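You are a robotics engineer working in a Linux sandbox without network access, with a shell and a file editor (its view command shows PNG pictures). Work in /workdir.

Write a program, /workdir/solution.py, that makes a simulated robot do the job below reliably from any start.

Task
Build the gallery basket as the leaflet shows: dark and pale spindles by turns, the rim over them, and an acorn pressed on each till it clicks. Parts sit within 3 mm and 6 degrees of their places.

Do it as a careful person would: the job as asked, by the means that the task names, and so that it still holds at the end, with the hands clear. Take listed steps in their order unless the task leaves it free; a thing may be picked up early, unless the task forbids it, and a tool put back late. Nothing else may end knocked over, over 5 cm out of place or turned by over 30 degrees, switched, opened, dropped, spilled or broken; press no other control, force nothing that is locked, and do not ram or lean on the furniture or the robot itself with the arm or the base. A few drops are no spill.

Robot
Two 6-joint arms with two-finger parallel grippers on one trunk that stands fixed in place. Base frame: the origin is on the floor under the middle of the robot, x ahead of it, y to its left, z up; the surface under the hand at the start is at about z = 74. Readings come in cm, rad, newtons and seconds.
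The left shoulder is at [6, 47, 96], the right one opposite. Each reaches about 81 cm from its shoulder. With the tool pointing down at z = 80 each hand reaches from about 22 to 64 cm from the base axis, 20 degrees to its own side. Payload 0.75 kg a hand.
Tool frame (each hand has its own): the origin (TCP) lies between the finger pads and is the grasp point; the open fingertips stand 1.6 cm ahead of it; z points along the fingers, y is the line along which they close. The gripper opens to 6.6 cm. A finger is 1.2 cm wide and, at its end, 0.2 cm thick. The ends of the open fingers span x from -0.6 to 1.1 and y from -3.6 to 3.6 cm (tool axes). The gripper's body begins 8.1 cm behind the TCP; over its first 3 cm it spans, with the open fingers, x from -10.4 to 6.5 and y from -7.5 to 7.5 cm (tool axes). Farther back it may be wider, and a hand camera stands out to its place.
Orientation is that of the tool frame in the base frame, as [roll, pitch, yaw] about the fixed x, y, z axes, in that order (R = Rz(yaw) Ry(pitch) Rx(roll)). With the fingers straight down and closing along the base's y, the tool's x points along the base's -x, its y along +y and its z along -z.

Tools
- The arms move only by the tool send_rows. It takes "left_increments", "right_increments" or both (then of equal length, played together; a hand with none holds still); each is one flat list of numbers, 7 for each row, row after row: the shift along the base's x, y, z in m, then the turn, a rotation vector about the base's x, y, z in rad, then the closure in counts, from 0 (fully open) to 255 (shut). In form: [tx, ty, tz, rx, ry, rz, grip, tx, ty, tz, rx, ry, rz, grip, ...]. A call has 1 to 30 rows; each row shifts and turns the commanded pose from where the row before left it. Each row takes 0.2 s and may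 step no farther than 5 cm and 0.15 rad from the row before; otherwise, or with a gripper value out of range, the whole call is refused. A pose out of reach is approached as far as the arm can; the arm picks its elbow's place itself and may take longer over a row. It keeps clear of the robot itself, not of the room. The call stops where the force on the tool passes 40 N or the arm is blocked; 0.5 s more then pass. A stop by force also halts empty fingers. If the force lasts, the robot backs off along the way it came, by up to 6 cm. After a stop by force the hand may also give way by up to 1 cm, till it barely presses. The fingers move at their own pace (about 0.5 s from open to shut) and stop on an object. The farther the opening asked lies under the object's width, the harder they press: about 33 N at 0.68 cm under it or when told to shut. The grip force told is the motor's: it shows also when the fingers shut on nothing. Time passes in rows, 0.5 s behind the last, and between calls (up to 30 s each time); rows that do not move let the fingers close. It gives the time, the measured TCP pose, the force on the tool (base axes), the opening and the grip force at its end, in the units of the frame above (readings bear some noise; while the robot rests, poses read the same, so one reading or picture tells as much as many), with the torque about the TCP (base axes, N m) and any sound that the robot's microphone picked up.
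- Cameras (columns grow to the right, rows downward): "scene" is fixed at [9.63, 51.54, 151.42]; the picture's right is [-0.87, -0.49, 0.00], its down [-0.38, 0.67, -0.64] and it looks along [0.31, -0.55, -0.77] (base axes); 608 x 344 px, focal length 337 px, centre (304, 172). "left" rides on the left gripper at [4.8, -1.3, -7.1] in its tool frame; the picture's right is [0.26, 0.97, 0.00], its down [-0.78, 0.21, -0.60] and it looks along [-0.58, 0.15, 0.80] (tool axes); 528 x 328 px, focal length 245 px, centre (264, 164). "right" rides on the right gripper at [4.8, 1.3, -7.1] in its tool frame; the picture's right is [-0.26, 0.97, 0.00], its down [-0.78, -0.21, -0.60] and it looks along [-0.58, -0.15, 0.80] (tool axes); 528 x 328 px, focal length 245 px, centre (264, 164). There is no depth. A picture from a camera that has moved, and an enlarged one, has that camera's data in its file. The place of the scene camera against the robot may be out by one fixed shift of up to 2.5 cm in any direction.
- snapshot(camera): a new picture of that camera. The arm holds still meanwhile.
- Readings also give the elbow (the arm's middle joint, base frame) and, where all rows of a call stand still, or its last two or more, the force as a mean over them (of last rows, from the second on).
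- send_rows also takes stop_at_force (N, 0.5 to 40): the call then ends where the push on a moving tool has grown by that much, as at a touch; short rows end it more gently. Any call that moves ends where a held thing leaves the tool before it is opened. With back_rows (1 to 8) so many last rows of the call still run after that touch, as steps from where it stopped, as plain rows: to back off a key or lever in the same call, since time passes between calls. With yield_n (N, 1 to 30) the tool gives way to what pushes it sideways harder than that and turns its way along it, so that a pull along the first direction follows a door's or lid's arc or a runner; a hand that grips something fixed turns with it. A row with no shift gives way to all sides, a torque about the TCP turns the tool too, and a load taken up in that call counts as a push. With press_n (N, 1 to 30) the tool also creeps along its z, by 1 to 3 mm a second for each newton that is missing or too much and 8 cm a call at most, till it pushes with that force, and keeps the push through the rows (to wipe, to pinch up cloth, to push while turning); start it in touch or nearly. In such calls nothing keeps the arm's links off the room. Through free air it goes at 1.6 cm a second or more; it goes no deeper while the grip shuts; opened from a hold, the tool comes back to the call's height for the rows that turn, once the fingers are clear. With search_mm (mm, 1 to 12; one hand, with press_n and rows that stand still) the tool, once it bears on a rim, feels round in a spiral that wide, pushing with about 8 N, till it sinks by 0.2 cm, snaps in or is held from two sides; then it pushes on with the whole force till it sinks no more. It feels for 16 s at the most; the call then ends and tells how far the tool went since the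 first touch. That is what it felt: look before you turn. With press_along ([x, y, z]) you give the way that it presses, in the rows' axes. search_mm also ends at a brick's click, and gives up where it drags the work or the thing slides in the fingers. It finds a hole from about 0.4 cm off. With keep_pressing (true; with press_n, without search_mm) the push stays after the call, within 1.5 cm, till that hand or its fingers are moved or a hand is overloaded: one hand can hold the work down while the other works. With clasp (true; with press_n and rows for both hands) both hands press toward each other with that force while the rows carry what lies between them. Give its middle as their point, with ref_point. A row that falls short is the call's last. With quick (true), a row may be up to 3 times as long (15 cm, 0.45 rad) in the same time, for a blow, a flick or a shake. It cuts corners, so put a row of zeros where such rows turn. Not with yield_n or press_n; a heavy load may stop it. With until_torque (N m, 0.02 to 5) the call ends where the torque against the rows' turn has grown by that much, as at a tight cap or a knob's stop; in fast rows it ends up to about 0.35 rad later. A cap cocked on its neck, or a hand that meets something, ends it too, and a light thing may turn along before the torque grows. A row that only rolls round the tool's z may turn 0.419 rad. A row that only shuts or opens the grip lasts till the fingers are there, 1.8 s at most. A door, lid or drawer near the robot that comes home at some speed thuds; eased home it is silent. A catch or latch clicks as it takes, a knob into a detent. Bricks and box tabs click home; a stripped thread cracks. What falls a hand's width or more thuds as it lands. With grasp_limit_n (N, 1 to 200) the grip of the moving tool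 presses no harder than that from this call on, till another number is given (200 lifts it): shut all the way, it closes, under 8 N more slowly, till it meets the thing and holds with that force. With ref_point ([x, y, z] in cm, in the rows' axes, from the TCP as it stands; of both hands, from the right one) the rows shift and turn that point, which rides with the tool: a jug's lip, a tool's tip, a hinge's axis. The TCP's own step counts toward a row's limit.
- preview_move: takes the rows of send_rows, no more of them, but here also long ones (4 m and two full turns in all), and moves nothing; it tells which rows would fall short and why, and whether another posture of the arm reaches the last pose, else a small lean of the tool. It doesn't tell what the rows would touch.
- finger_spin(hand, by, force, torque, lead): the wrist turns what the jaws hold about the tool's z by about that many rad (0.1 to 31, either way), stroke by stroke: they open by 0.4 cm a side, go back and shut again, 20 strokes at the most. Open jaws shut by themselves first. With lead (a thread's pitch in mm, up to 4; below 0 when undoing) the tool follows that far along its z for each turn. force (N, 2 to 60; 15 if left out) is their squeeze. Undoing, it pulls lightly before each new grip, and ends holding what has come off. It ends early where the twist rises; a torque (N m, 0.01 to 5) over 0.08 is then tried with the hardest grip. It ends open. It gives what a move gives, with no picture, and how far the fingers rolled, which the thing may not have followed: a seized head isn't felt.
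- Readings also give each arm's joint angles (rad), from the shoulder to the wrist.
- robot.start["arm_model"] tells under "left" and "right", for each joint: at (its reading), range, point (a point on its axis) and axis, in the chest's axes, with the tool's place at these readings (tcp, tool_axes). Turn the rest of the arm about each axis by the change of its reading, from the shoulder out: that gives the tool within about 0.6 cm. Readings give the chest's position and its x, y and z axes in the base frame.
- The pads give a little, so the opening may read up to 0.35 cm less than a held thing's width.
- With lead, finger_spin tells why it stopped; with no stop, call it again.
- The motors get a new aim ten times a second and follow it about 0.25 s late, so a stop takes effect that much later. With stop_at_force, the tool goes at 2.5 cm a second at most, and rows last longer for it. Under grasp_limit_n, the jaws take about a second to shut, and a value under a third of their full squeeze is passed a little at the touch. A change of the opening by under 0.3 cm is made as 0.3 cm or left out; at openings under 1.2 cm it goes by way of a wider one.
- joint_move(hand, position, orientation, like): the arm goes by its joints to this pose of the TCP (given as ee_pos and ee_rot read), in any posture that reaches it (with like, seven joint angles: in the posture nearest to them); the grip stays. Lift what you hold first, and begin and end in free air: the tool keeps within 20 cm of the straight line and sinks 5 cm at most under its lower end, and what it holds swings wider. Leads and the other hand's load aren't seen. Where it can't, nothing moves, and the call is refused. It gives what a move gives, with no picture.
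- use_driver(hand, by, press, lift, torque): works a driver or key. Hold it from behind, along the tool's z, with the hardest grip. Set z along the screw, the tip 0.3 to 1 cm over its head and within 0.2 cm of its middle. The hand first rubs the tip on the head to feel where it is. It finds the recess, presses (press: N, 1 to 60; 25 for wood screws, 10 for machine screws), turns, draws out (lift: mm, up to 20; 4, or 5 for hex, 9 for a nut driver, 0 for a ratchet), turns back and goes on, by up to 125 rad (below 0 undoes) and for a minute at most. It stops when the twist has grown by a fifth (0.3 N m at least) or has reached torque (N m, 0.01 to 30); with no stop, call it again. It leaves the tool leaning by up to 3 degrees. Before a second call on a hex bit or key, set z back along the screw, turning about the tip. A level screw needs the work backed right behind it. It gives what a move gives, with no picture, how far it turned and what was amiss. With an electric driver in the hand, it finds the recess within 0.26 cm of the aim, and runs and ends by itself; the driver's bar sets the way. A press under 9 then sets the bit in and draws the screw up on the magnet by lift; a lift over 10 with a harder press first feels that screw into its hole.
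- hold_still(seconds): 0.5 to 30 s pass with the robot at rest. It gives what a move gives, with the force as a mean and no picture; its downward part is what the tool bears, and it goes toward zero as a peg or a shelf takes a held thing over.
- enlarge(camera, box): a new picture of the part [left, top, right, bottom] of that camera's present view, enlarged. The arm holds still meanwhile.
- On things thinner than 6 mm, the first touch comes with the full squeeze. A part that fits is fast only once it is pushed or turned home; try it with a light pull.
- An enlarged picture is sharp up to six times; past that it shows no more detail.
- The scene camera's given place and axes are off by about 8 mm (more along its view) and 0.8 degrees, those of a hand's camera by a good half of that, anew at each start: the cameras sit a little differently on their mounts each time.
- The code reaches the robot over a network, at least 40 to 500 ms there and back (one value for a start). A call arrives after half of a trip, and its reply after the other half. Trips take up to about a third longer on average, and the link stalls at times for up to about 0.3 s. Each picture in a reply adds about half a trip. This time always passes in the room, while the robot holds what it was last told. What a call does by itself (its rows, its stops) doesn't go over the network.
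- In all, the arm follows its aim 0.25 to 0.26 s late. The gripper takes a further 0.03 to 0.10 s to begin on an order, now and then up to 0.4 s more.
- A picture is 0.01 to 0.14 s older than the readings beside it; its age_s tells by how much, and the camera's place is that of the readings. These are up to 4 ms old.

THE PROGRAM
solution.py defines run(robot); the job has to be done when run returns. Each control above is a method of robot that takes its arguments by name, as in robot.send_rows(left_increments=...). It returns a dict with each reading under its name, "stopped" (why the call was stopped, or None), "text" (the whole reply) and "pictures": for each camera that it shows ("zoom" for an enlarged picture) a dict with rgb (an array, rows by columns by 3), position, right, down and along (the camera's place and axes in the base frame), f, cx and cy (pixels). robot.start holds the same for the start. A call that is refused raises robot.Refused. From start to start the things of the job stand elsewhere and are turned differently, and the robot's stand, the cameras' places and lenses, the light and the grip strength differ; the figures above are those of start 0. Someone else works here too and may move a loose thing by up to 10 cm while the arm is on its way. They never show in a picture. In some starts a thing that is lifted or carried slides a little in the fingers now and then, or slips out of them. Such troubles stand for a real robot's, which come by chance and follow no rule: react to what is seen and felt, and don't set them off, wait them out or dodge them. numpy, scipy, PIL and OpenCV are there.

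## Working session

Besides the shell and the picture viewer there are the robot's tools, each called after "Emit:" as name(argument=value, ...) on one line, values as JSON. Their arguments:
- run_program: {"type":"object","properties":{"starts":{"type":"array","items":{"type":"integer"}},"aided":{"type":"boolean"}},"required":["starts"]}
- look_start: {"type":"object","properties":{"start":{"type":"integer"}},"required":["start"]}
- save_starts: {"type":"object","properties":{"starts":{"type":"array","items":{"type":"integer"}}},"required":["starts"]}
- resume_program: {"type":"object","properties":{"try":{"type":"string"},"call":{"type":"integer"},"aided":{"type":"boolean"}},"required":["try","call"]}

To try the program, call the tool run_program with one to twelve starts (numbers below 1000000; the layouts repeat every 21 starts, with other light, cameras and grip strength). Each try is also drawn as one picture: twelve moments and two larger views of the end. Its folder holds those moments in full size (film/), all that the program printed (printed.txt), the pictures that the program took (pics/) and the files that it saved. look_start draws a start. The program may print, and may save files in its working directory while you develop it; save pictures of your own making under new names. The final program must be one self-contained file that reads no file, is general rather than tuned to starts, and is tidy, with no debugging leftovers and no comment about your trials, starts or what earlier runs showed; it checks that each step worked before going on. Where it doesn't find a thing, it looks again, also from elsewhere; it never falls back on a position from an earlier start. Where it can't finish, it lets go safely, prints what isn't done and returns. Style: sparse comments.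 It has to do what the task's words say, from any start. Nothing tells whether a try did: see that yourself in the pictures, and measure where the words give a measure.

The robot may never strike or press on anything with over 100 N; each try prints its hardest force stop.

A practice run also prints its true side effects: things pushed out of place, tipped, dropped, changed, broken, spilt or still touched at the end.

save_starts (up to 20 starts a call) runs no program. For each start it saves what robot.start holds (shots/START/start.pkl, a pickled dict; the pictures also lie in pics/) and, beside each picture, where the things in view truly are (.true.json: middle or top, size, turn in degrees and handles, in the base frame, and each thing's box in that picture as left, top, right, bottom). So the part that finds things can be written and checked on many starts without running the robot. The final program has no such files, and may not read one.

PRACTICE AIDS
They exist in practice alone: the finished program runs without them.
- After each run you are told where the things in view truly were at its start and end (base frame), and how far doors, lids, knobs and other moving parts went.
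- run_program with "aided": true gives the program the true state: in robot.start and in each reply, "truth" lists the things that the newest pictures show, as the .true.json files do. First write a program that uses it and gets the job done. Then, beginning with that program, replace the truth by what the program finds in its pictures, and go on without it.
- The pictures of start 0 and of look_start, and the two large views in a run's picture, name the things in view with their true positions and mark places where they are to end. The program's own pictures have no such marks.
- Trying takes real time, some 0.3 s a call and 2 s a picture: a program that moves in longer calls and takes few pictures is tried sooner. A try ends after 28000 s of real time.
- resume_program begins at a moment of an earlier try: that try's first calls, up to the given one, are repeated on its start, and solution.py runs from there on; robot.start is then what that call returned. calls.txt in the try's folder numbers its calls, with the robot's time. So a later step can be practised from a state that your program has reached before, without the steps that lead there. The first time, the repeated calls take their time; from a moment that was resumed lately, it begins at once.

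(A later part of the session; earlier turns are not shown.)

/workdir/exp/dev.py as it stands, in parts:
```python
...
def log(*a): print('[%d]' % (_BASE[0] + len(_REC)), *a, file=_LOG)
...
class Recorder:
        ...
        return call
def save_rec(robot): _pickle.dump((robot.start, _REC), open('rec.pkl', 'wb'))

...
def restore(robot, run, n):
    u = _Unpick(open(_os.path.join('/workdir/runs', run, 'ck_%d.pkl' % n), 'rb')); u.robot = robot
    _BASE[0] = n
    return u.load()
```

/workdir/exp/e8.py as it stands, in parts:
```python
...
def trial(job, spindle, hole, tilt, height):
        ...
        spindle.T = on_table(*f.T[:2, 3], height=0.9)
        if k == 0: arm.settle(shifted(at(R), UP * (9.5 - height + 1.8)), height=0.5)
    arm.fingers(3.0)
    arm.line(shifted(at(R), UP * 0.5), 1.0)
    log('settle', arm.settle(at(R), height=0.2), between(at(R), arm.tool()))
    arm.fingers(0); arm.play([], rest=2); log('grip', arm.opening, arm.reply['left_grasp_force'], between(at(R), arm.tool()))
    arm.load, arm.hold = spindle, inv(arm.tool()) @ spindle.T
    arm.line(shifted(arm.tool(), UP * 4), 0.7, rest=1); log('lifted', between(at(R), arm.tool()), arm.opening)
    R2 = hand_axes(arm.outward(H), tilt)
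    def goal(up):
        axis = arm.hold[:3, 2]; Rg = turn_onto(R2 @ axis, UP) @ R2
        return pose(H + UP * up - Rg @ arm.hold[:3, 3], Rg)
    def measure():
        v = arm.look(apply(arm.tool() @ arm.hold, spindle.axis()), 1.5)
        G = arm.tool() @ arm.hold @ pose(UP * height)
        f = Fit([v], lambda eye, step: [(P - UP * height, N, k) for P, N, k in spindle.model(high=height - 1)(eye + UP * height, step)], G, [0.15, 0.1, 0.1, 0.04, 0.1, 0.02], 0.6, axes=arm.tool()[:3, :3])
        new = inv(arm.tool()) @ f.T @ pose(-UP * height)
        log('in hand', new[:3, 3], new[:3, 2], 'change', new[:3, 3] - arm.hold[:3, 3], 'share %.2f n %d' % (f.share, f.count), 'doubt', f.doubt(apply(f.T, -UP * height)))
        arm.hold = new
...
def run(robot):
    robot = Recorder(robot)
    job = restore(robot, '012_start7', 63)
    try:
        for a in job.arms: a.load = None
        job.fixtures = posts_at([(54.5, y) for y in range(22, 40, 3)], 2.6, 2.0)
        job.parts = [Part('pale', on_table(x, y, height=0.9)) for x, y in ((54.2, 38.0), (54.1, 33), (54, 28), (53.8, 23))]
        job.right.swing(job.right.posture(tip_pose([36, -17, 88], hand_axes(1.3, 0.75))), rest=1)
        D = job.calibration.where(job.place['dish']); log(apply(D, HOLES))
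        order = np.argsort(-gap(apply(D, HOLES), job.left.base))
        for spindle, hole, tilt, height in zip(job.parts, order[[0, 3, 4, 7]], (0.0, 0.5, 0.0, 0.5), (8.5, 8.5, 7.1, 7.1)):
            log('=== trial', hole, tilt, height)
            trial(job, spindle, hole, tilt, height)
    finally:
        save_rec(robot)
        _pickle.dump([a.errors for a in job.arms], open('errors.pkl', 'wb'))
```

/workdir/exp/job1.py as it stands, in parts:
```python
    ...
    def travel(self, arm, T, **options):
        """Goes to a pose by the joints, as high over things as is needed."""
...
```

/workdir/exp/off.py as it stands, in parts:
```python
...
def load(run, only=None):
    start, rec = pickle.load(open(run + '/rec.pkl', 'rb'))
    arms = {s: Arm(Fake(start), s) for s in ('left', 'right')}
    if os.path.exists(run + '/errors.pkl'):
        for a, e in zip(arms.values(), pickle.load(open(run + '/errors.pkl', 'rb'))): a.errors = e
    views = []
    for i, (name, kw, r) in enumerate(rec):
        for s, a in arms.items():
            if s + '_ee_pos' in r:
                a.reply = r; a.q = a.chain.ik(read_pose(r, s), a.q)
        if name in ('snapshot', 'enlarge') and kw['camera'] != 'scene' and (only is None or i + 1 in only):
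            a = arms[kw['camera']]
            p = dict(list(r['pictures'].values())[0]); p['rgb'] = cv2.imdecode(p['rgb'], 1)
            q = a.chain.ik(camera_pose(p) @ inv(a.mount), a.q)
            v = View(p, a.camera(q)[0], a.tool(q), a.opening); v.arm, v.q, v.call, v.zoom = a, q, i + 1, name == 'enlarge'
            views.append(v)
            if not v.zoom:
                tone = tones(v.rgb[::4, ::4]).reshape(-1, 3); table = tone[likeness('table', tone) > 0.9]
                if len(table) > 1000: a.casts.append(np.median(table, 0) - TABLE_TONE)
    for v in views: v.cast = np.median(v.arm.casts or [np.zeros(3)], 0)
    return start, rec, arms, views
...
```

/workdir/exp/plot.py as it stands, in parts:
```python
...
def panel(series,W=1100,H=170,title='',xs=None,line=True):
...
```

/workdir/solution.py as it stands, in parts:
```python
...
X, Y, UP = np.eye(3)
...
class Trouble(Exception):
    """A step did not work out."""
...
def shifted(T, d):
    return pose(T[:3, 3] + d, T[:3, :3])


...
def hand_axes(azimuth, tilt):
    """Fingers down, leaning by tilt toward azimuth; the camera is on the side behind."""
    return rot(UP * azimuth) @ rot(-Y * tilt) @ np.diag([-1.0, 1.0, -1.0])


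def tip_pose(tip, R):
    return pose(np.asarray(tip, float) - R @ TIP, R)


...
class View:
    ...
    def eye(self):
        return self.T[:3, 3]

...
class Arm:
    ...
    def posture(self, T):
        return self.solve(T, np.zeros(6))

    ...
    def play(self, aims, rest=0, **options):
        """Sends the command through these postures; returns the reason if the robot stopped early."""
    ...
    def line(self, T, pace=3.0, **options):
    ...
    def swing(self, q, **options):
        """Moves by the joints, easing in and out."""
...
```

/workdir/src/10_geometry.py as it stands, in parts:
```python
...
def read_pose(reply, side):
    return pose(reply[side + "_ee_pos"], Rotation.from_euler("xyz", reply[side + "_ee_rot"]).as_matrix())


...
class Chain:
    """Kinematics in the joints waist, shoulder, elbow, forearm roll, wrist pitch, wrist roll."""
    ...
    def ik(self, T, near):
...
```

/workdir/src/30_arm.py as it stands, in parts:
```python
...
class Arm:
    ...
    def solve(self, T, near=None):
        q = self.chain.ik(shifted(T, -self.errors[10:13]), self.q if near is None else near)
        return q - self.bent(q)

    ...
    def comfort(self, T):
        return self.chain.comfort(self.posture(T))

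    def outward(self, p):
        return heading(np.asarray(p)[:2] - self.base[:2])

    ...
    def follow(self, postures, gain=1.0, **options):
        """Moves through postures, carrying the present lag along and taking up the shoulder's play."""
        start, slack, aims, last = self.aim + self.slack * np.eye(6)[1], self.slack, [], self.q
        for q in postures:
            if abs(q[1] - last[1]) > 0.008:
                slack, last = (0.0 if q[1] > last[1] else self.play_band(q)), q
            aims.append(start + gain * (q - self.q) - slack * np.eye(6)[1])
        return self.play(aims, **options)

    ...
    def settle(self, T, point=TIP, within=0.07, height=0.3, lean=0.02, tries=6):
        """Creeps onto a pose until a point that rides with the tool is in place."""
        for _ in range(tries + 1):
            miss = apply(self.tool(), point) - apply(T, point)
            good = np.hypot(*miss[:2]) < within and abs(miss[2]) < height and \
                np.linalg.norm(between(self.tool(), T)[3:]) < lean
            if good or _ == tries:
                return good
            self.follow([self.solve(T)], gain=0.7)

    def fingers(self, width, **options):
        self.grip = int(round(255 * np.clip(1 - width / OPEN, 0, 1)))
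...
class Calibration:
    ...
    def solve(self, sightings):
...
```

```bash
cd /workdir; cut -c1-220 runs/013_start7/log.txt | head -75; cat > exp/show.py <<'EOF'
import pickle, sys, re, cv2, numpy as np
run, pat = sys.argv[1], sys.argv[2]
cols = int(sys.argv[3]) if len(sys.argv) > 3 else 4; scale = float(sys.argv[4]) if len(sys.argv) > 4 else 0.7
lo, hi = (int(sys.argv[5]), int(sys.argv[6])) if len(sys.argv) > 6 else (0, 10**9)
d = pickle.load(open(run + '/rec.pkl', 'rb')); rec = d[1]; base = d[2] if len(d) > 2 else 63
if re.fullmatch(r'[\d,]+', pat): calls = [int(c) for c in pat.split(',')]
elif pat == 'all': calls = [i + 1 + base for i, r in enumerate(rec) if r[2]['pictures']]
else: calls = [int(m) for m in re.findall(r'\[(\d+)\] (?:' + pat + ')', open(run + '/log.txt').read())]
ims = []
for c in sorted(set(calls)):
    if not lo <= c <= hi: continue
    i = c - base - 1
    while not rec[i][2]['pictures']: i -= 1
    im = cv2.imdecode(list(rec[i][2]['pictures'].values())[0]['rgb'], 1)[..., ::-1]
    im = cv2.resize(im, (int(528 * scale), int(328 * scale)), interpolation=cv2.INTER_AREA)
    cv2.putText(im, '%d %s' % (i + 1 + base, rec[i][1].get('camera', '')[:1]), (2, 12), 0, 0.45, (0, 255, 255)); ims.append(im)
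ims = ims[:36]
ims += [np.zeros_like(ims[0])] * (-len(ims) % cols)
cv2.imwrite('/workdir/tmp/a.png', np.vstack([np.hstack(ims[k:k + cols]) for k in range(0, len(ims), cols)]))
EOF
sed -i "s/_pickle.dump((robot.start, _REC), open/_pickle.dump((robot.start, _REC, _BASE[0]), open/" exp/dev.py; sed -i "s/    start, rec = pickle.load(open(run + '\/rec.pkl', 'rb'))/    start, rec = pickle.load(open(run + '\/rec.pkl', 'rb'))[:2]/" exp/off.py; python3 exp/show.py runs/013_start7 all 4 0.7 63 150
```

```text
[64] [[49.03  6.89 74.  ]
 [47.29 12.56 74.  ]
 [42.06 15.34 74.  ]
 [36.38 13.61 74.  ]
 [33.6   8.37 74.  ]
 [35.33  2.7  74.  ]
 [40.57 -0.08 74.  ]
 [46.24  1.65 74.  ]]
[64] === trial 7 0.0 8.5
[65] travel lift 0.00
[67] pre [-0.01  0.08  0.07] 0.9281767955801105 168
[72] pre [0.01 0.02 0.06] 0.9461077844311377 158
[80] settle False [-0.07  0.03 -0.29  0.    0.01 -0.  ]
[82] grip 0.67 26.1 [-0.1  -0.02 -0.31 -0.    0.01 -0.  ]
[83] lifted [-0.36 -0.04  2.61  0.    0.02 -0.  ] 0.67
[84] in hand [ 0.13 -0.04  8.83] [ 0.01 -0.01 -1.  ] change [ 0.03 -0.09 -0.06] share 0.68 n 129 doubt [0.01 0.01 0.04]
[84] travel lift 0.15
[88] in hand [ 0.14 -0.06  8.78] [ 0.01 -0.   -1.  ] change [ 0.01 -0.02 -0.05] share 0.72 n 139 doubt [0.01 0.01 0.05]
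[89] watch
[90] dish [ 0.12 -0.18  0.02 -0.    0.    0.  ] 0.8045977011494253 140
[97] settle False [-26.15  29.04  -4.75]
[98] watch
[103] down -0.2 [-5.25  7.19  1.11] [-3.36  4.25  1.37]
[105] down -0.8 [-0.34  1.87  2.57] [-2.53  3.25  0.92]
[106] down -1.3 [-0.35  1.87  2.57] [-2.1  3.7  1.7]
[107] watch
[108] push [-2.05  3.59  0.38] [ 10.85 -12.4   -1.54]
[109] watch
[110] ease [-1.96  3.5   0.76] [-3.05  3.82 -3.19]
[112] open [-1.91  3.59  0.85]
[115] watch
[115] === trial 1 0.5 8.5
[116] travel lift 0.05
[120] pre [0. 0. 0.] 0.0 0
[126] STOP stopped in row 8 (left hand): the force on the tool passed its limit at 40 N (the readings are from after the stop); the commanded pose is now the measured one
[127] pre [0. 0. 0.] 0.0 0
[132] settle True [ 0.02 -0.06  0.19  0.   -0.   -0.  ]
[134] grip 0.0 20.3 [ 0.   -0.02  0.2  -0.   -0.01  0.  ]
[135] lifted [-0.27  0.11  3.58  0.    0.    0.  ] 0.0
[136] in hand [ 3.71 -0.82  8.58] [-0.41  0.07 -0.91] change [-0.77 -0.84  0.27] share 0.23 n 51 doubt [0.04 0.01 0.06]
[136] travel lift 0.10
[142] in hand [ 3.71 -0.82  8.58] [-0.41  0.07 -0.91] change [ 0. -0. -0.] share 0.00 n 0 doubt [0.19 0.3  0.86]
[143] watch
[144] dish [0. 0. 0. 0. 0. 0.] 0.0 0
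[152] settle False [21.2  10.3  39.97]
[153] watch
[157] down -0.2 [10.48 12.04 41.18] [-4.2  2.9  2.8]
[161] down -0.8 [12.39 11.75 42.64] [-18.3  12.    5.1]
[165] down -1.3 [ 7.38 15.19 46.73] [-21.   14.7   5. ]
[166] watch
[167] push [ 8.39 15.93 46.22] [-0.39 -0.1   1.75]
[168] watch
[169] ease [ 7.65 16.02 47.  ] [-18.56  13.     6.61]
[171] open [ 7.41 16.2  47.48]
[174] watch
[174] === trial 5 0.0 7.1
[175] travel lift 0.05
[181] pre [0. 0. 0.] 0.0 0
[188] pre [0. 0. 0.] 0.0 0
[194] STOP stopped in row 2 (left hand): the force on the tool passed its limit at 46 N (the readings are from after the stop); the commanded pose is now the measured one
[196] settle False [ -9.54 -14.7   -3.61  -0.79   0.03   1.53]
[198] grip 0.0 20.6 [ -9.42 -14.62  -3.5   -0.79   0.03   1.54]
[199] lifted [-11.13 -23.47  25.22  -1.52  -0.59   0.35] 0.0
[200] in hand [-16.94  -5.51   0.57] [ 0.4  -0.52 -0.76] change [0. 0. 0.] share 0.00 n 0 doubt [0.29 0.56 0.3 ]
[200] travel lift 0.20
[207] in hand [-16.94  -5.51   0.57] [ 0.4  -0.52 -0.76] change [0. 0. 0.] share 0.00 n 0 doubt [0.5  0.16 0.46]
[208] watch
[209] dish [0. 0. 0. 0. 0. 0.] 0.0 0
[218] settle False [-12.41  -1.16  63.79]
[219] watch
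[225] down -0.2 [-10.6   -0.49  61.72] [-0.1  7.4 -7.8]
[231] down -0.8 [-9.97  1.06 62.77] [-0.2 -5.8  0.9]
[237] down -1.3 [-8.14 -0.21 66.56] [ 1.68 -9.8   5.34]
[238] watch
[239] push [-7.97 -1.91 64.71] [-1.3  5.7 -6. ]
```

View /workdir/tmp/a.png

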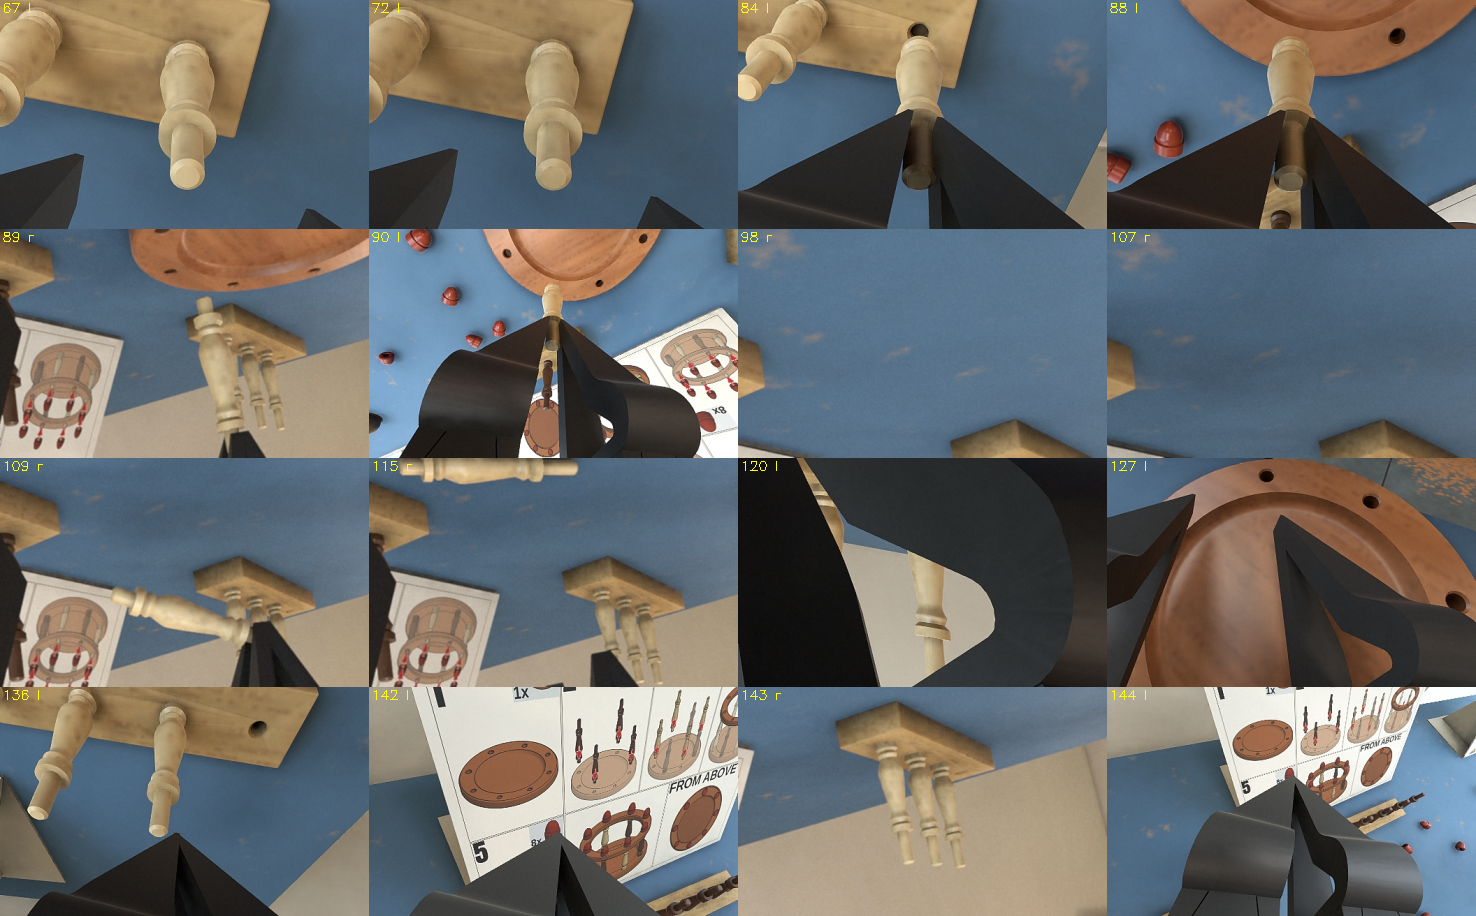

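```bash
cd /workdir && python3 - <<'EOF'
exec(open('/workdir/exp/off.py').read())
start, rec = pickle.load(open('runs/013_start7/rec.pkl','rb'))[:2]
s0 = pickle.load(open('runs/012_start7/rec.pkl','rb'))[0]
ch = Chain(s0, 'left')
print(ch.limits)
for i in range(84, 100):
    n, kw, r = rec[i - 64]
    if n == 'send_rows':
        rows = np.array(kw['left_increments']).reshape(-1, 7)
        print(i, len(rows), rows[:, :3].sum(0) * 100, rows[:, 3:6].sum(0), '|', np.array(r['left_ee_pos']), np.array(r['left_joint angles']), ch.ik(read_pose(r, 'left'), np.zeros(6)))
print(rec[91-64][2]['text'][:900])
EOF
```

```text
[[-3.05  3.05]
 [-1.62  1.42]
 [-0.16  2.91]
 [-3.05  3.05]
 [-1.83  2.2 ]
 [-3.05  3.05]]
85 3 [ 0.48 -0.1   7.61] [-0.03 -0.15 -0.  ] | [55.72 37.25 94.54] [ 0.2   0.44  0.    1.35 -0.02  1.19  0.07] [-0.2   0.63  1.15  0.02  1.19 -0.07]
86 12 [-10.17 -36.     0.28] [ 0.01  0.02 -0.73] | [45.81  1.3  95.1 ] [ 0.86  0.99  0.    0.33 -0.02  1.67 -0.01] [-0.86  1.19  0.13  0.01  1.66  0.01]
87 4 [-0.33  0.48 -7.65] [ 0.1   0.08 -0.02] | [45.45  1.65 89.22] [ 0.86  1.07  0.    0.37 -0.02  1.64 -0.03] [-0.86  1.26  0.17  0.02  1.64  0.03]
91 6 [-0.18  0.34 -3.67] [0.02 0.02 0.  ] | [45.1   2.11 84.81] [ 0.86  1.06  0.    0.53 -0.02  1.53 -0.03] [-0.86  1.26  0.33  0.02  1.53  0.03]
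92 1 [-0.85  1.05 -0.17] [-0.01 -0.    0.  ] | [44.21  3.12 84.09] [ 0.86  0.97  0.    0.73 -0.02  1.42 -0.03] [-0.86  1.17  0.54  0.02  1.42  0.03]
93 1 [-2.53  2.96 -0.25] [-0.01 -0.    0.01] | [41.63  6.01 83.22] [ 0.86  0.79  0.    1.11 -0.02  1.22 -0.02] [-0.86  0.99  0.91  0.02  1.22  0.02]
94 3 [-7.25  8.34 -1.43] [-0.01  0.    0.  ] | [34.26 14.53 82.77] [ 0.86  0.45  0.    1.76 -0.01  0.91 -0.01] [-0.86  0.64  1.56  0.01  0.91  0.02]
95 6 [-18.52  20.97  -5.41] [-0.01  0.01  0.  ] | [20.87 29.83 80.11] [ 0.85  0.02  0.    2.59  0.01  0.48 -0.03] [-0.85  0.21  2.4  -0.01  0.48  0.03]
96 10 [-31.99  36.01  -8.65] [-0.02  0.05 -0.  ] | [20.86 29.85 80.11] [ 0.85  0.02  0.    2.59  0.01  0.48 -0.03] [-0.85  0.21  2.4  -0.01  0.48  0.03]
97 6 [-17.31  19.49  -3.65] [-0.01  0.04 -0.05] | [20.85 29.86 80.11] [ 0.85  0.01  0.    2.59  0.01  0.48 -0.03] [-0.85  0.21  2.4  -0.01  0.48  0.03]
99 30 [-0.5   0.56  0.8 ] [-0.    0.01 -0.01] | [20.58 30.17 80.54] [ 0.84 -0.01  0.    2.6   0.03  0.51 -0.07] [-0.84  0.19  2.4  -0.03  0.51  0.07]
time: 147.2
left_ee_pos: [45.1, 2.11, 84.81]
left_ee_rot: [3.122, 0.021, 2.253]
left_wrist_force: [4.8, -7.2, 1.6]
left_torque: [0.21, 0.14, 0.0]
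left_grip_width: 0.67
left_grasp_force: 25.5
left_joint angles: [0.86, 1.063, 0.0, 0.529, -0.019, 1.529, -0.028]
left_elbow: [25.02, 24.9, 105.41]
right_ee_pos: [35.07, -18.88, 88.95]
right_ee_rot: [3.053, 0.728, -1.943]
right_wrist_force: [-0.6, 0.6, 1.2]
right_torque: [0.0, 0.03, 0.01]
right_grip_width: 6.61
right_grasp_force: 0.0
right_joint angles: [0.529, 0.103, 0.0, 2.262, 1.192, 0.543, -1.695]
right_elbow: [13.79, -42.5, 125.21]
left joints allow a turn about the tool's z of: [2.967, -2.967]
chest position: [-0.02, -0.01, 96.0]
chest axes: [[1.0, 0.0, 0.0], [0.0, 1.0, 0.0], [0.0, 0.0, 1.0]]
```

```bash
cd /workdir && python3 - <<'EOF'
s = open('src/30_arm.py').read()
s = s.replace("""            aims.append(start + gain * (q - self.q) - slack * np.eye(6)[1])
""", """            aim = start + gain * (q - self.q) - slack * np.eye(6)[1]
            aim[2] = max(aim[2], 0.05)
            aims.append(aim)
""")
s = s.replace("""            if good or _ == tries:
                return good
            self.follow([self.solve(T)], gain=0.7)
""", """            if good or _ == tries:
                return good
            if np.linalg.norm(miss) > 4 or self.follow([self.solve(T)], gain=0.7):
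                raise Trouble("the %s hand did not get to its place" % self.side)
""")
open('src/30_arm.py', 'w').write(s)
s = open('exp/e8.py').read()
s = s.replace("order[[0, 3, 4, 7]], (0.0, 0.5, 0.0, 0.5), (8.5, 8.5, 7.1, 7.1)", "order[[0, 3, 4, 7]], (0.5, 0.0, 0.5, 0.0), (8.5, 8.5, 7.1, 7.1)")
s = s.replace("    R2 = hand_axes(arm.outward(H), tilt)\n", "    R2 = hand_axes(arm.outward(H), tilt)\n")
s = s.replace("    measure()\n    job.travel(arm, goal(3.0), rest=1)", "    measure()\n    log('comfort', arm.comfort(goal(0))); assert arm.comfort(goal(0)) > 0\n    job.travel(arm, goal(3.0), rest=1)")
open('exp/e8.py', 'w').write(s)
EOF
cat src/*.py exp/dev.py exp/job0.py exp/job1.py exp/e8.py > solution.py && python3 -c "import solution"
```

```text
(no output)
```

Emit:
resume_program(try="012_start7", call=63)

```text
start 7: the program ran to its end; ended at 295 s after 172 calls; force stops 0; side effects: none; picture: runs/014_start7/film.png
truly, at the start (base frame, cm): basket dish middle [41.8, 7.4, 74.9], turned -96.0 degrees; walnut spindle middle [56.8, -1.1, 79.6], turned 90.0 degrees; maple spindle middle [55.0, 37.7, 79.6], turned 87.0 degrees; walnut spindle middle [56.7, -6.1, 79.6], turned 90.0 degrees; maple spindle middle [54.8, 32.7, 79.6], turned 87.0 degrees; walnut spindle middle [56.7, -11.1, 79.6], turned 90.0 degrees; maple spindle middle [54.5, 27.7, 79.6], turned 87.0 degrees; walnut spindle middle [56.6, -16.1, 79.6], turned 90.0 degrees; maple spindle middle [54.2, 22.7, 79.6], turned 87.0 degrees; basket rim middle [30.0, 34.8, 74.6], turned 58.0 degrees; acorn finial middle [41.4, -29.2, 74.9], turned -58.0 degrees; acorn finial middle [46.9, -13.6, 74.9], turned -163.0 degrees; acorn finial middle [49.9, -23.0, 74.9],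 turned 37.0 degrees; acorn finial middle [34.6, -7.2, 74.9], turned 82.0 degrees; acorn finial middle [26.9, -12.8, 74.9], turned -172.0 degrees; acorn finial middle [29.1, -5.9, 74.9], turned 37.0 degrees
truly, at the end (base frame, cm): basket dish middle [41.8, 7.4, 74.9], turned -96.0 degrees; walnut spindle middle [56.8, -1.1, 79.6], turned 90.0 degrees; maple spindle middle [42.8, 4.7, 75.9], turned 50.0 degrees; walnut spindle middle [56.7, -6.1, 79.6], turned 90.0 degrees; maple spindle middle [47.8, 12.3, 79.4], turned 59.0 degrees; walnut spindle middle [56.7, -11.1, 79.6], turned 90.0 degrees; maple spindle middle [23.6, 0.1, 74.8], turned 22.0 degrees; walnut spindle middle [56.6, -16.1, 79.6], turned 90.0 degrees; maple spindle middle [36.9, 13.4, 79.4], turned 52.0 degrees; basket rim middle [30.0, 34.8, 74.6], turned 58.0 degrees; acorn finial middle [41.4, -29.2, 74.9], turned -58.0 degrees; acorn finial middle [46.9, -13.6, 74.9], turned -163.0 degrees; acorn finial middle [49.9, -23.0, 74.9], turned 37.0 degrees; acorn finial middle [34.6, -7.2, 74.9], turned 82.0 degrees; acorn finial middle [26.9, -12.8, 74.9], turned -172.0 degrees; acorn finial middle [29.1, -5.9, 74.9], turned 37.0 degrees
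```

```bash
cd /workdir; cut -c1-200 runs/014_start7/log.txt | tail -n +9 | grep -v 'travel\|watch\|comfort'; python3 exp/show.py runs/014_start7 'watch|in hand' 7 0.43
```

```text
[64] === trial 7 0.5 8.5
[67] pre [-0.08  0.11  0.04] 0.9178082191780822 201
[74] pre [0.01 0.02 0.04] 0.9409090909090909 207
[79] settle True [-0.03  0.05 -0.07  0.    0.   -0.  ]
[81] grip 0.67 26.2 [-0.07 -0.01 -0.1  -0.    0.    0.  ]
[82] lifted [-0.47  0.05  2.8   0.01  0.02  0.  ] 0.67
[83] in hand [ 4.22 -0.06  8.09] [-0.46 -0.   -0.89] change [ 0.03 -0.09 -0.03] share 0.85 n 186 doubt [0.02 0.01 0.02]
[87] in hand [ 4.23 -0.08  8.05] [-0.46 -0.   -0.89] change [ 0.   -0.02 -0.03] share 0.76 n 166 doubt [0.01 0.01 0.03]
[89] dish [-0.02 -0.03 -0.05 -0.    0.   -0.  ] 0.8426966292134831 75
[96] settle False [-0.07  0.26  0.14]
[98] down -0.2 [ 0.09 -0.13  0.26] [-0.48  0.39  2.45]
[99] down -0.8 [ 0.37 -0.39  0.11] [ 1.29 -0.4   8.15]
[100] down -1.3 [ 0.54 -0.73  0.09] [ 1.59 -1.16 14.81]
[102] push [ 0.8  -1.06 -0.03] [ 1.44 -0.38 18.14]
[104] ease [ 0.55 -0.63 -0.04] [ 1.37 -0.8   6.38]
[106] open [ 0.23 -0.4  -0.26]
[109] === trial 1 0.0 8.5
[114] pre [-0.41  0.13  0.03] 0.9585798816568047 162
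[121] pre [ 0.05 -0.04  0.08] 0.935672514619883 160
[128] settle True [-0.   -0.03  0.05  0.    0.   -0.  ]
[130] grip 0.67 26.1 [ 0.04  0.01  0.05  0.   -0.   -0.  ]
[131] lifted [0.01 0.07 3.25 0.   0.01 0.  ] 0.67
[132] in hand [ 0.26 -0.04  9.14] [ 0.01 -0.01 -1.  ] change [-0.02  0.01 -0.11] share 0.81 n 170 doubt [0.01 0.   0.03]
[136] in hand [ 0.27 -0.06  9.13] [ 0.01 -0.   -1.  ] change [ 0.   -0.02 -0.01] share 0.96 n 203 doubt [0.01 0.01 0.03]
[138] dish [-0.03 -0.04 -0.   -0.    0.    0.  ] 0.8691099476439791 166
[141] settle True [ 0.01 -0.01  0.51]
[143] down -0.2 [-0.04  0.02 -0.24] [ 1.71 -1.12  3.15]
[144] down -0.8 [-0.02  0.01 -0.76] [ 1.23 -1.37  3.36]
[145] down -1.3 [ 0.09 -0.12 -0.95] [ 2.24 -2.08 10.17]
[147] push [ 0.55 -0.52 -1.09] [ 3.58 -2.98 15.45]
[149] ease [ 0.49 -0.45 -1.08] [-3.72  2.49 10.01]
[151] open [ 0.03  0.02 -2.05]
[154] === trial 5 0.5 7.1
[159] pre [-0.41  0.14  0.03] 0.9615384615384616 175
[163] pre [ 0.04 -0.01  0.02] 0.9406392694063926 206
[166] settle True [-0.02 -0.06  0.06 -0.    0.   -0.  ]
[168] grip 1.34 25.7 [-0.05 -0.06  0.02 -0.    0.   -0.01]
[169] lifted [-0.47  0.1   3.15  0.    0.02 -0.  ] 1.34
[170] in hand [3.62 0.04 6.95] [-0.46 -0.02 -0.89] change [-0.   -0.05 -0.02] share 0.82 n 121 doubt [0.03 0.01 0.03]
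[174] in hand [3.61 0.04 6.92] [-0.46 -0.02 -0.89] change [-0.   -0.   -0.03] share 0.80 n 121 doubt [0.02 0.02 0.03]
[176] dish [-0.05  0.   -0.01 -0.    0.   -0.  ] 0.7595628415300546 139
[180] settle True [-0.02 -0.05  0.4 ]
[182] down -0.2 [0.22 0.03 0.15] [ 0.85 -0.9   5.89]
[183] down -0.8 [ 0.46 -0.29  0.13] [-0.49  2.81 12.61]
[184] down -1.3 [ 0.44 -0.64  0.06] [-2.71  5.68 18.82]
[186] push [ 0.44 -0.59 -1.05] [-1.7   4.17 19.81]
[188] ease [ 0.39 -0.46 -1.03] [ 1.71 -1.02  7.44]
[190] open [-0.03 -0.26 -1.31]
[193] === trial 3 0.0 7.1
[198] pre [-0.31  0.17  0.  ] 0.17318435754189945 31
[201] pre [-0.32  0.04  0.08] 0.9532163742690059 163
[209] settle False [-0.07 -0.1  -0.2   0.    0.01 -0.  ]
[211] grip 1.34 26.1 [-0.05 -0.11 -0.2   0.    0.   -0.  ]
[212] lifted [-0.07 -0.02  3.06  0.01  0.01  0.  ] 1.34
[213] in hand [-0.29  0.21  7.64] [ 0.08 -0.04 -1.  ] change [-0.49  0.09  0.03] share 0.60 n 73 doubt [0.02 0.01 0.06]
[217] in hand [0.19 0.09 7.48] [ 0.02 -0.03 -1.  ] change [ 0.48 -0.12 -0.16] share 0.97 n 155 doubt [0.01 0.01 0.03]
[219] dish [-0.04 -0.04  0.01 -0.   -0.    0.  ] 0.8297872340425532 156
[222] settle True [-0.02  0.01  0.44]
[224] down -0.2 [ 0.03 -0.04  0.04] [-2.29  1.84  5.79]
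[225] down -0.8 [-0.02 -0.02 -0.92] [-1.55  1.2   4.65]
[226] down -1.3 [ 0.08 -0.16 -0.95] [-3.31  3.34 10.22]
[228] push [ 0.55 -0.67 -1.01] [-0.55  0.74 20.31]
[230] ease [ 0.45 -0.56 -0.95] [ 1.5  -1.55  4.56]
[232] open [ 0.43 -0.53 -0.97]
```

View /workdir/tmp/a.png

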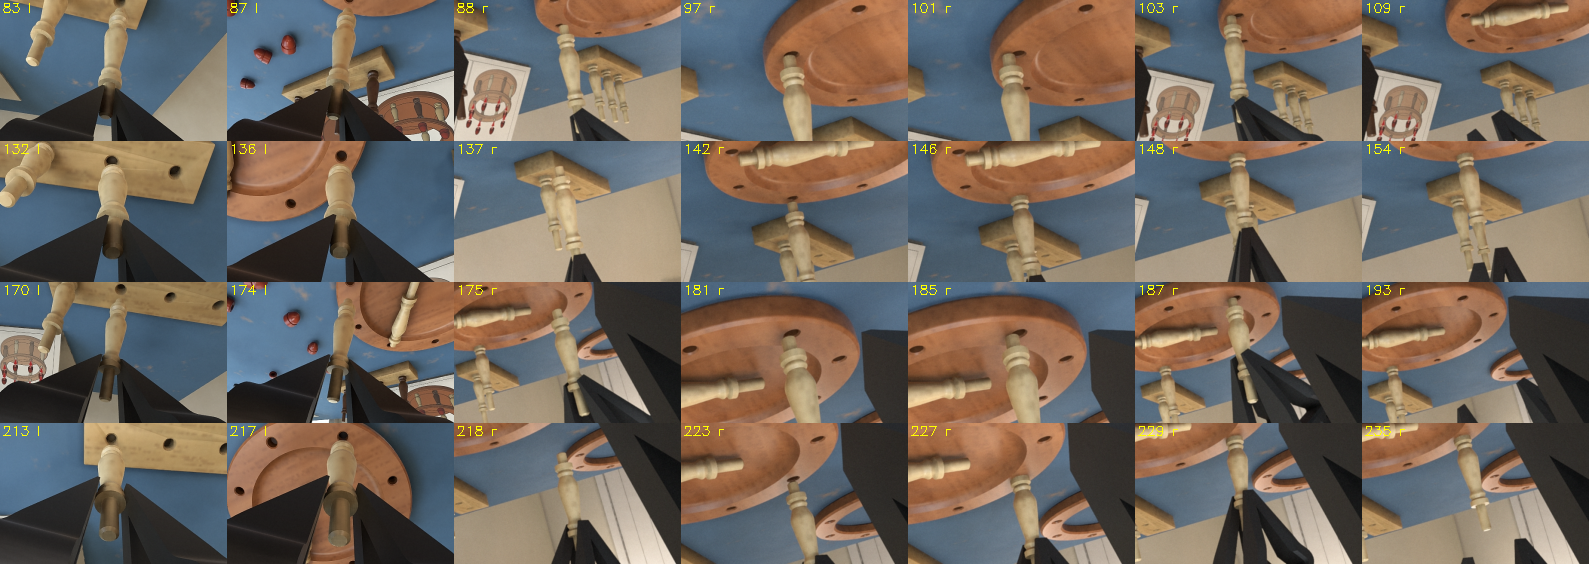

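```bash
cd /workdir && python3 exp/show.py runs/014_start7 97,101,142,181,185,223 3 1.0; python3 - <<'EOF'
exec(open('/workdir/exp/off.py').read())
start, rec, base = pickle.load(open('runs/014_start7/rec.pkl','rb'))
s0 = pickle.load(open('runs/012_start7/rec.pkl','rb'))[0]
ch = Chain(s0, 'left')
for i in list(range(90, 107))+list(range(177,191)):
    n, kw, r = rec[i - 64]
    if n == 'send_rows':
        rows = np.array(kw['left_increments']).reshape(-1, 7)
        print(i, len(rows), rows[:, :3].sum(0) * 100, rows[:, 3:6].sum(0)*1000, '|', np.array(r['left_ee_pos']), ch.ik(read_pose(r, 'left'), np.zeros(6))*1000//1, np.array(r['left_wrist_force']))
EOF
```

```text
90 3 [ 0.38 -0.26 -1.63] [-3.86  2.3   3.54] | [46.1   0.57 86.37] [-863.  894. 1062.   20.  677.   32.] [-6.8  7.4  2.1]
91 1 [ 0.18 -0.04 -0.3 ] [-9.47 -5.98  2.62] | [46.39  0.31 86.41] [-860.  897. 1064.    9.  650.   38.] [-1.8  2.1  3.9]
92 1 [-0.02  0.14 -0.33] [5.91 0.27 1.98] | [46.43  0.3  86.18] [-860.  899. 1070.   12.  636.   35.] [ 0.2 -1.8  2.6]
93 1 [-0.04  0.15 -0.17] [8.07 3.25 1.61] | [46.46  0.64 85.71] [-859.  903. 1076.   30.  639.   19.] [-4.5  6.   1.4]
94 1 [-0.07 -0.09  0.16] [-1.8   2.65 -3.79] | [46.46  0.63 85.71] [-859.  903. 1075.   29.  639.   21.] [-1.2  1.7  2. ]
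95 1 [-0.07 -0.08  0.16] [-1.85  2.65 -3.15] | [46.35  0.68 85.67] [-857.  904. 1072.   14.  650.   41.] [-4.1  5.1  2. ]
96 1 [ 0.01 -0.12  0.19] [-5.2  -3.67  3.41] | [46.37  0.72 85.67] [-857.  903. 1072.   19.  650.   27.] [ 1.6 -1.2  2.3]
98 4 [-0.01 -0.22 -0.33] [-5.76 -7.04 -6.26] | [46.45  0.44 85.8 ] [-858.  904. 1071.   13.  637.   34.] [-0.7  0.1  2.3]
99 6 [-0.12  0.09 -1.28] [ 8.21  3.08 -1.16] | [46.58  0.27 85.66] [-859.  906. 1079.   15.  610.   39.] [ 0.9 -0.8  9.4]
100 7 [-0.24  0.25 -1.42] [16.11 14.95  5.05] | [46.65  0.01 85.65] [-861.  909. 1079.   18.  594.   34.] [ 3.  -1.5 15.2]
102 3 [-0.04  0.01 -1.  ] [-0.38  0.46 -1.21] | [46.8  -0.2  85.54] [-861.  912. 1083.   15.  569.   38.] [ 2.6 -0.9 17.6]
104 3 [ 0.34 -0.38  3.06] [-30.21 -26.04   0.77] | [46.65  0.08 85.52] [-861.  910. 1081.   19.  592.   39.] [0.8 0.6 5.1]
105 1 [0. 0. 0.] [0. 0. 0.] | [46.47  0.24 85.32] [-861.  911. 1081.   18.  606.   30.] [ 3.3 -2.1  3.6]
106 1 [0. 0. 0.] [0. 0. 0.] | [46.46  0.24 85.29] [-861.  911. 1082.   18.  605.   30.] [ 2.5 -2.8  2.4]
177 4 [ 0.14 -0.1  -2.25] [-4.8   7.88 -0.48] | [35.22  1.33 85.25] [-999.  695. 1470.  -16.  465.   57.] [-2.8  4.5  2.3]
178 1 [ 0.12  0.16 -0.43] [-3.04 -1.47  1.1 ] | [35.46  1.28 85.21] [-996.  697. 1471.  -19.  451.   64.] [ 0.1 -1.1  3.5]
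179 1 [-0.04  0.2  -0.4 ] [2.44 2.89 2.08] | [35.44  1.54 84.81] [-991.  699. 1483.  -36.  438.   76.] [ 1.4 -1.1  3.3]
180 1 [-0.02  0.01 -0.12] [ 4.52 -2.38 -0.93] | [35.43  1.56 84.64] [-990.  702. 1484.  -38.  437.   82.] [ 0.5 -0.9  4. ]
182 5 [-0.04 -0.   -0.64] [ 4.51 -2.83  1.3 ] | [35.56  1.62 84.4 ] [-991.  705. 1490.  -18.  420.   66.] [0.3 0.5 5.7]
183 6 [-0.18 -0.06 -0.97] [ 4.6   8.22 -0.19] | [35.71  1.39 84.39] [-992.  709. 1491.  -13.  401.   60.] [-0.4  2.9 12.7]
184 7 [-0.34  0.2  -1.45] [16.92 17.13 -2.05] | [35.7   1.12 84.32] [-992.  715. 1485.  -28.  395.   72.] [-3.1  5.5 19.6]
186 3 [-0.06  0.03 -1.  ] [-0.54  0.87 -1.29] | [35.73  1.11 83.2 ] [-992.  739. 1484.  -31.  379.   76.] [-1.9  3.8 20.4]
188 3 [ 0.27 -0.38  2.22] [-24.98 -16.68   0.75] | [35.71  1.2  83.22] [-991.  738. 1483.  -30.  388.   76.] [1.8 0.1 5.8]
189 1 [0. 0. 0.] [0. 0. 0.] | [35.44  1.35 82.96] [-992.  739. 1488.  -45.  392.   81.] [-0.2 -0.8  1.1]
190 1 [0. 0. 0.] [0. 0. 0.] | [35.42  1.37 82.92] [-992.  739. 1488.  -44.  394.   81.] [-0.1 -0.7  1.9]
```

View /workdir/tmp/a.png

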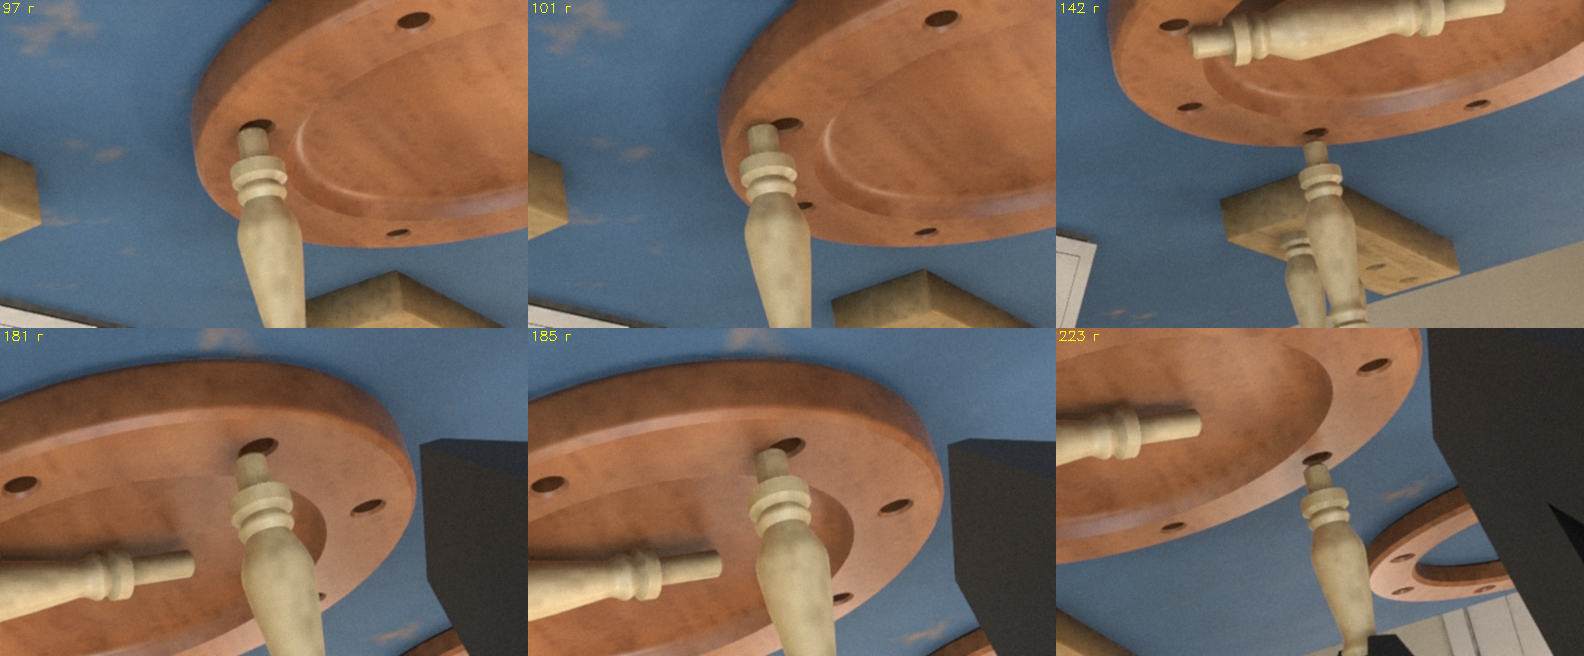

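```bash
cd /workdir && cat > exp/e9.py <<'EOF'

def run(robot):
    robot = Recorder(robot)
    job = restore(robot, '012_start7', 63)
    data = []
    arm = job.left
    rng = np.random.default_rng(0)
    def go(tag, aims, rest=0):
        arm.play(aims, rest=rest); data.append((tag, arm.aim.copy(), arm.q.copy(), arm.force))
    try:
        for name, T in (('tilt', tip_pose([46, 1, 90], hand_axes(-0.86, 0.5))), ('vert', tip_pose([42, 14, 90], hand_axes(-0.4, 0)))):
            arm.swing(arm.posture(shifted(T, UP * 4))); arm.line(T, 1.0)
            c = arm.aim.copy()
            for k in range(4): go((name, 'zero'), [], rest=1)
            if name == 'tilt':
                for j in range(6):
                    for s in list(range(1, 7)) + list(range(5, -7, -1)) + list(range(-5, 1)):
                        go((name, 'joint', j), [c + np.eye(6)[j] * s * 0.003])
            sg = np.array([1, -1, 1, 1, 1, 1.0])
            for tag, pattern in (('back', [0.02, 0.02, 0.01, 0.005, 0]), ('slow', [0.02, 0.02, 0.016, 0.012, 0.008, 0.006, 0.004, 0.002, 0]),
                                 ('dither', [0.02, -0.017, 0.014, -0.011, 0.009, -0.007, 0.005, -0.003, 0]),
                                 ('dither2', [0.02, 0.02, -0.014, -0.014, 0.01, 0.01, -0.006, -0.006, 0.003, 0])):
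                for k in range(10):
                    d = rng.normal(size=6) * 0.004
                    go((name, tag), [c + d + sg * a for a in pattern])
    finally:
        save_rec(robot); _pickle.dump(data, open('data.pkl', 'wb'))
EOF
cat src/*.py exp/dev.py exp/job0.py exp/job1.py exp/e9.py > solution.py && python3 -c "import solution"; cat exp/plot.py
```

```text
import cv2,numpy as np
COL=[(200,80,0),(0,0,220),(0,150,0),(150,0,150),(0,140,200),(90,90,90)]
def panel(series,W=1100,H=170,title='',xs=None,line=True):
    im=np.full((H,W,3),255,np.uint8)
    xs=xs or [np.arange(len(s)) for s in series]
    al=np.concatenate(series); lo,hi=np.nanmin(al),np.nanmax(al); hi+=1e-9
    x0,x1=min(np.min(x) for x in xs),max(np.max(x) for x in xs)+1e-9
    X=lambda x:int(50+(x-x0)/(x1-x0)*(W-60)); Y=lambda y:int(H-15-(y-lo)/(hi-lo)*(H-28))
    for t in np.linspace(lo,hi,5):
        cv2.line(im,(50,Y(t)),(W,Y(t)),(225,225,225)); cv2.putText(im,'%.3g'%t,(0,Y(t)+4),0,0.38,(0,0,0))
    for t in np.linspace(x0,x1,7): cv2.putText(im,'%.3g'%t,(X(t)-14,H-2),0,0.35,(0,0,0))
    for s,x,c in zip(series,xs,COL*5):
        P=[(X(a),Y(b)) for a,b in zip(x,s) if np.isfinite(b)]
        if line: cv2.polylines(im,[np.array(P)],False,c,1,cv2.LINE_AA)
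        for p in P: cv2.circle(im,p,2,c,-1)
    cv2.putText(im,title,(60,12),0,0.45,(0,0,0)); return im
```

Emit:
resume_program(try="012_start7", call=63)

```text
start 7: the program ran to its end; ended at 441 s after 236 calls; force stops 0; side effects: none; picture: runs/015_start7/film.png
truly, at the start (base frame, cm): basket dish middle [41.8, 7.4, 74.9], turned -96.0 degrees; walnut spindle middle [56.8, -1.1, 79.6], turned 90.0 degrees; maple spindle middle [55.0, 37.7, 79.6], turned 87.0 degrees; walnut spindle middle [56.7, -6.1, 79.6], turned 90.0 degrees; maple spindle middle [54.8, 32.7, 79.6], turned 87.0 degrees; walnut spindle middle [56.7, -11.1, 79.6], turned 90.0 degrees; maple spindle middle [54.5, 27.7, 79.6], turned 87.0 degrees; walnut spindle middle [56.6, -16.1, 79.6], turned 90.0 degrees; maple spindle middle [54.2, 22.7, 79.6], turned 87.0 degrees; basket rim middle [30.0, 34.8, 74.6], turned 58.0 degrees; acorn finial middle [41.4, -29.2, 74.9], turned -58.0 degrees; acorn finial middle [46.9, -13.6, 74.9], turned -163.0 degrees; acorn finial middle [49.9, -23.0, 74.9], turned 37.0 degrees; acorn finial middle [34.6, -7.2, 74.9], turned 82.0 degrees; acorn finial middle [26.9, -12.8, 74.9], turned -172.0 degrees; acorn finial middle [29.1, -5.9, 74.9], turned 37.0 degrees
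truly, at the end (base frame, cm): basket dish middle [41.8, 7.4, 74.9], turned -96.0 degrees; walnut spindle middle [56.8, -1.1, 79.6], turned 90.0 degrees; maple spindle middle [55.0, 37.7, 79.6], turned 87.0 degrees; walnut spindle middle [56.7, -6.1, 79.6], turned 90.0 degrees; maple spindle middle [54.8, 32.7, 79.6], turned 87.0 degrees; walnut spindle middle [56.7, -11.1, 79.6], turned 90.0 degrees; walnut spindle middle [56.6, -16.1, 79.6], turned 90.0 degrees; maple spindle middle [54.2, 22.7, 79.6], turned 87.0 degrees; basket rim middle [30.0, 34.8, 74.6], turned 58.0 degrees; acorn finial middle [41.4, -29.2, 74.9], turned -58.0 degrees; acorn finial middle [46.9, -13.6, 74.9], turned -163.0 degrees; acorn finial middle [49.9, -23.0, 74.9], turned 37.0 degrees; acorn finial middle [34.6, -7.2, 74.9], turned 82.0 degrees; acorn finial middle [26.9, -12.8, 74.9], turned -172.0 degrees; acorn finial middle [29.1, -5.9, 74.9], turned 37.0 degrees; acorn finial middle [47.5, -8.5, 74.9], turned 132.0 degrees
```

```bash
cd /workdir && cat > exp/a9.py <<'EOF'
import pickle, sys; exec(open('exp/plot.py').read())
np.set_printoptions(precision=1, suppress=True, linewidth=200)
D = pickle.load(open(sys.argv[1] + '/data.pkl', 'rb'))
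for name in ('tilt', 'vert'):
    print(name, [((q - a) * 1000).round(1).tolist() for t, a, q, f in D if t == (name, 'zero')][::3])
    for tag in ('back', 'slow', 'dither', 'dither2'):
        E = np.array([q - a for t, a, q, f in D if t == (name, tag)]) * 1000
        print(' ', tag, 'mean', E.mean(0), 'sd', E.std(0))
ims = []
for j in range(6):
    S = [(a, q) for t, a, q, f in D if t == ('tilt', 'joint', j)]
    A = np.array([a for a, q in S]) * 1000; Q = np.array([q for a, q in S]) * 1000
    ims.append(panel([A[:, j] - A[-1, j]] + [Q[:, k] - Q[0, k] for k in [j] + [k for k in range(6) if k != j]][:1], W=520, H=200, title='joint %d cmd, q' % j))
    ims.append(panel([Q[:, k] - Q[0, k] for k in range(6)], W=520, H=200, title='all'))
cv2.imwrite('tmp/a.png', np.vstack([np.hstack(ims[k:k + 2]) for k in range(0, 12, 2)]))
EOF
python3 exp/a9.py runs/015_start7
```

```text
tilt [[9.7, -5.6, -0.2, -30.4, 6.7, 29.2], [9.9, -4.6, 1.8, -31.9, 5.7, 32.2]]
  back mean [  9.1   5.4  13.4 -26.6   6.9  28.9] sd [1.4 2.2 5.1 3.3 4.1 4. ]
  slow mean [  6.4   4.4   5.4 -24.5  14.6  25.7] sd [1.6 4.3 7.6 3.4 7.1 4.1]
  dither mean [  0.9   5.9  -3.1 -23.3  15.8  17.8] sd [1.2 3.  4.3 2.5 3.4 3.5]
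  dither2 mean [ -0.3  12.9  -2.4 -24.2  15.   18.6] sd [2.1 4.3 4.1 4.1 3.5 3.7]
vert [[-2.2, -16.1, 5.4, -10.6, 6.6, -0.8], [-1.7, -16.3, 8.2, -11.0, 5.0, -0.4]]
  back mean [ 2.3 -8.7 12.3 -9.2 10.7  4.7] sd [1.2 4.8 3.9 1.8 3.4 2.7]
  slow mean [  4.6  -4.7   9.4 -10.2  13.7   8.8] sd [1.7 3.3 4.4 2.  3.9 2.6]
  dither mean [  1.7  -5.7   8.3 -13.6   6.1   6.7] sd [2.  4.2 4.2 1.4 3.8 1.9]
  dither2 mean [  1.3  -1.7   9.9 -11.8   5.8   5.7] sd [2.5 3.6 2.6 1.3 2.1 2.9]
```

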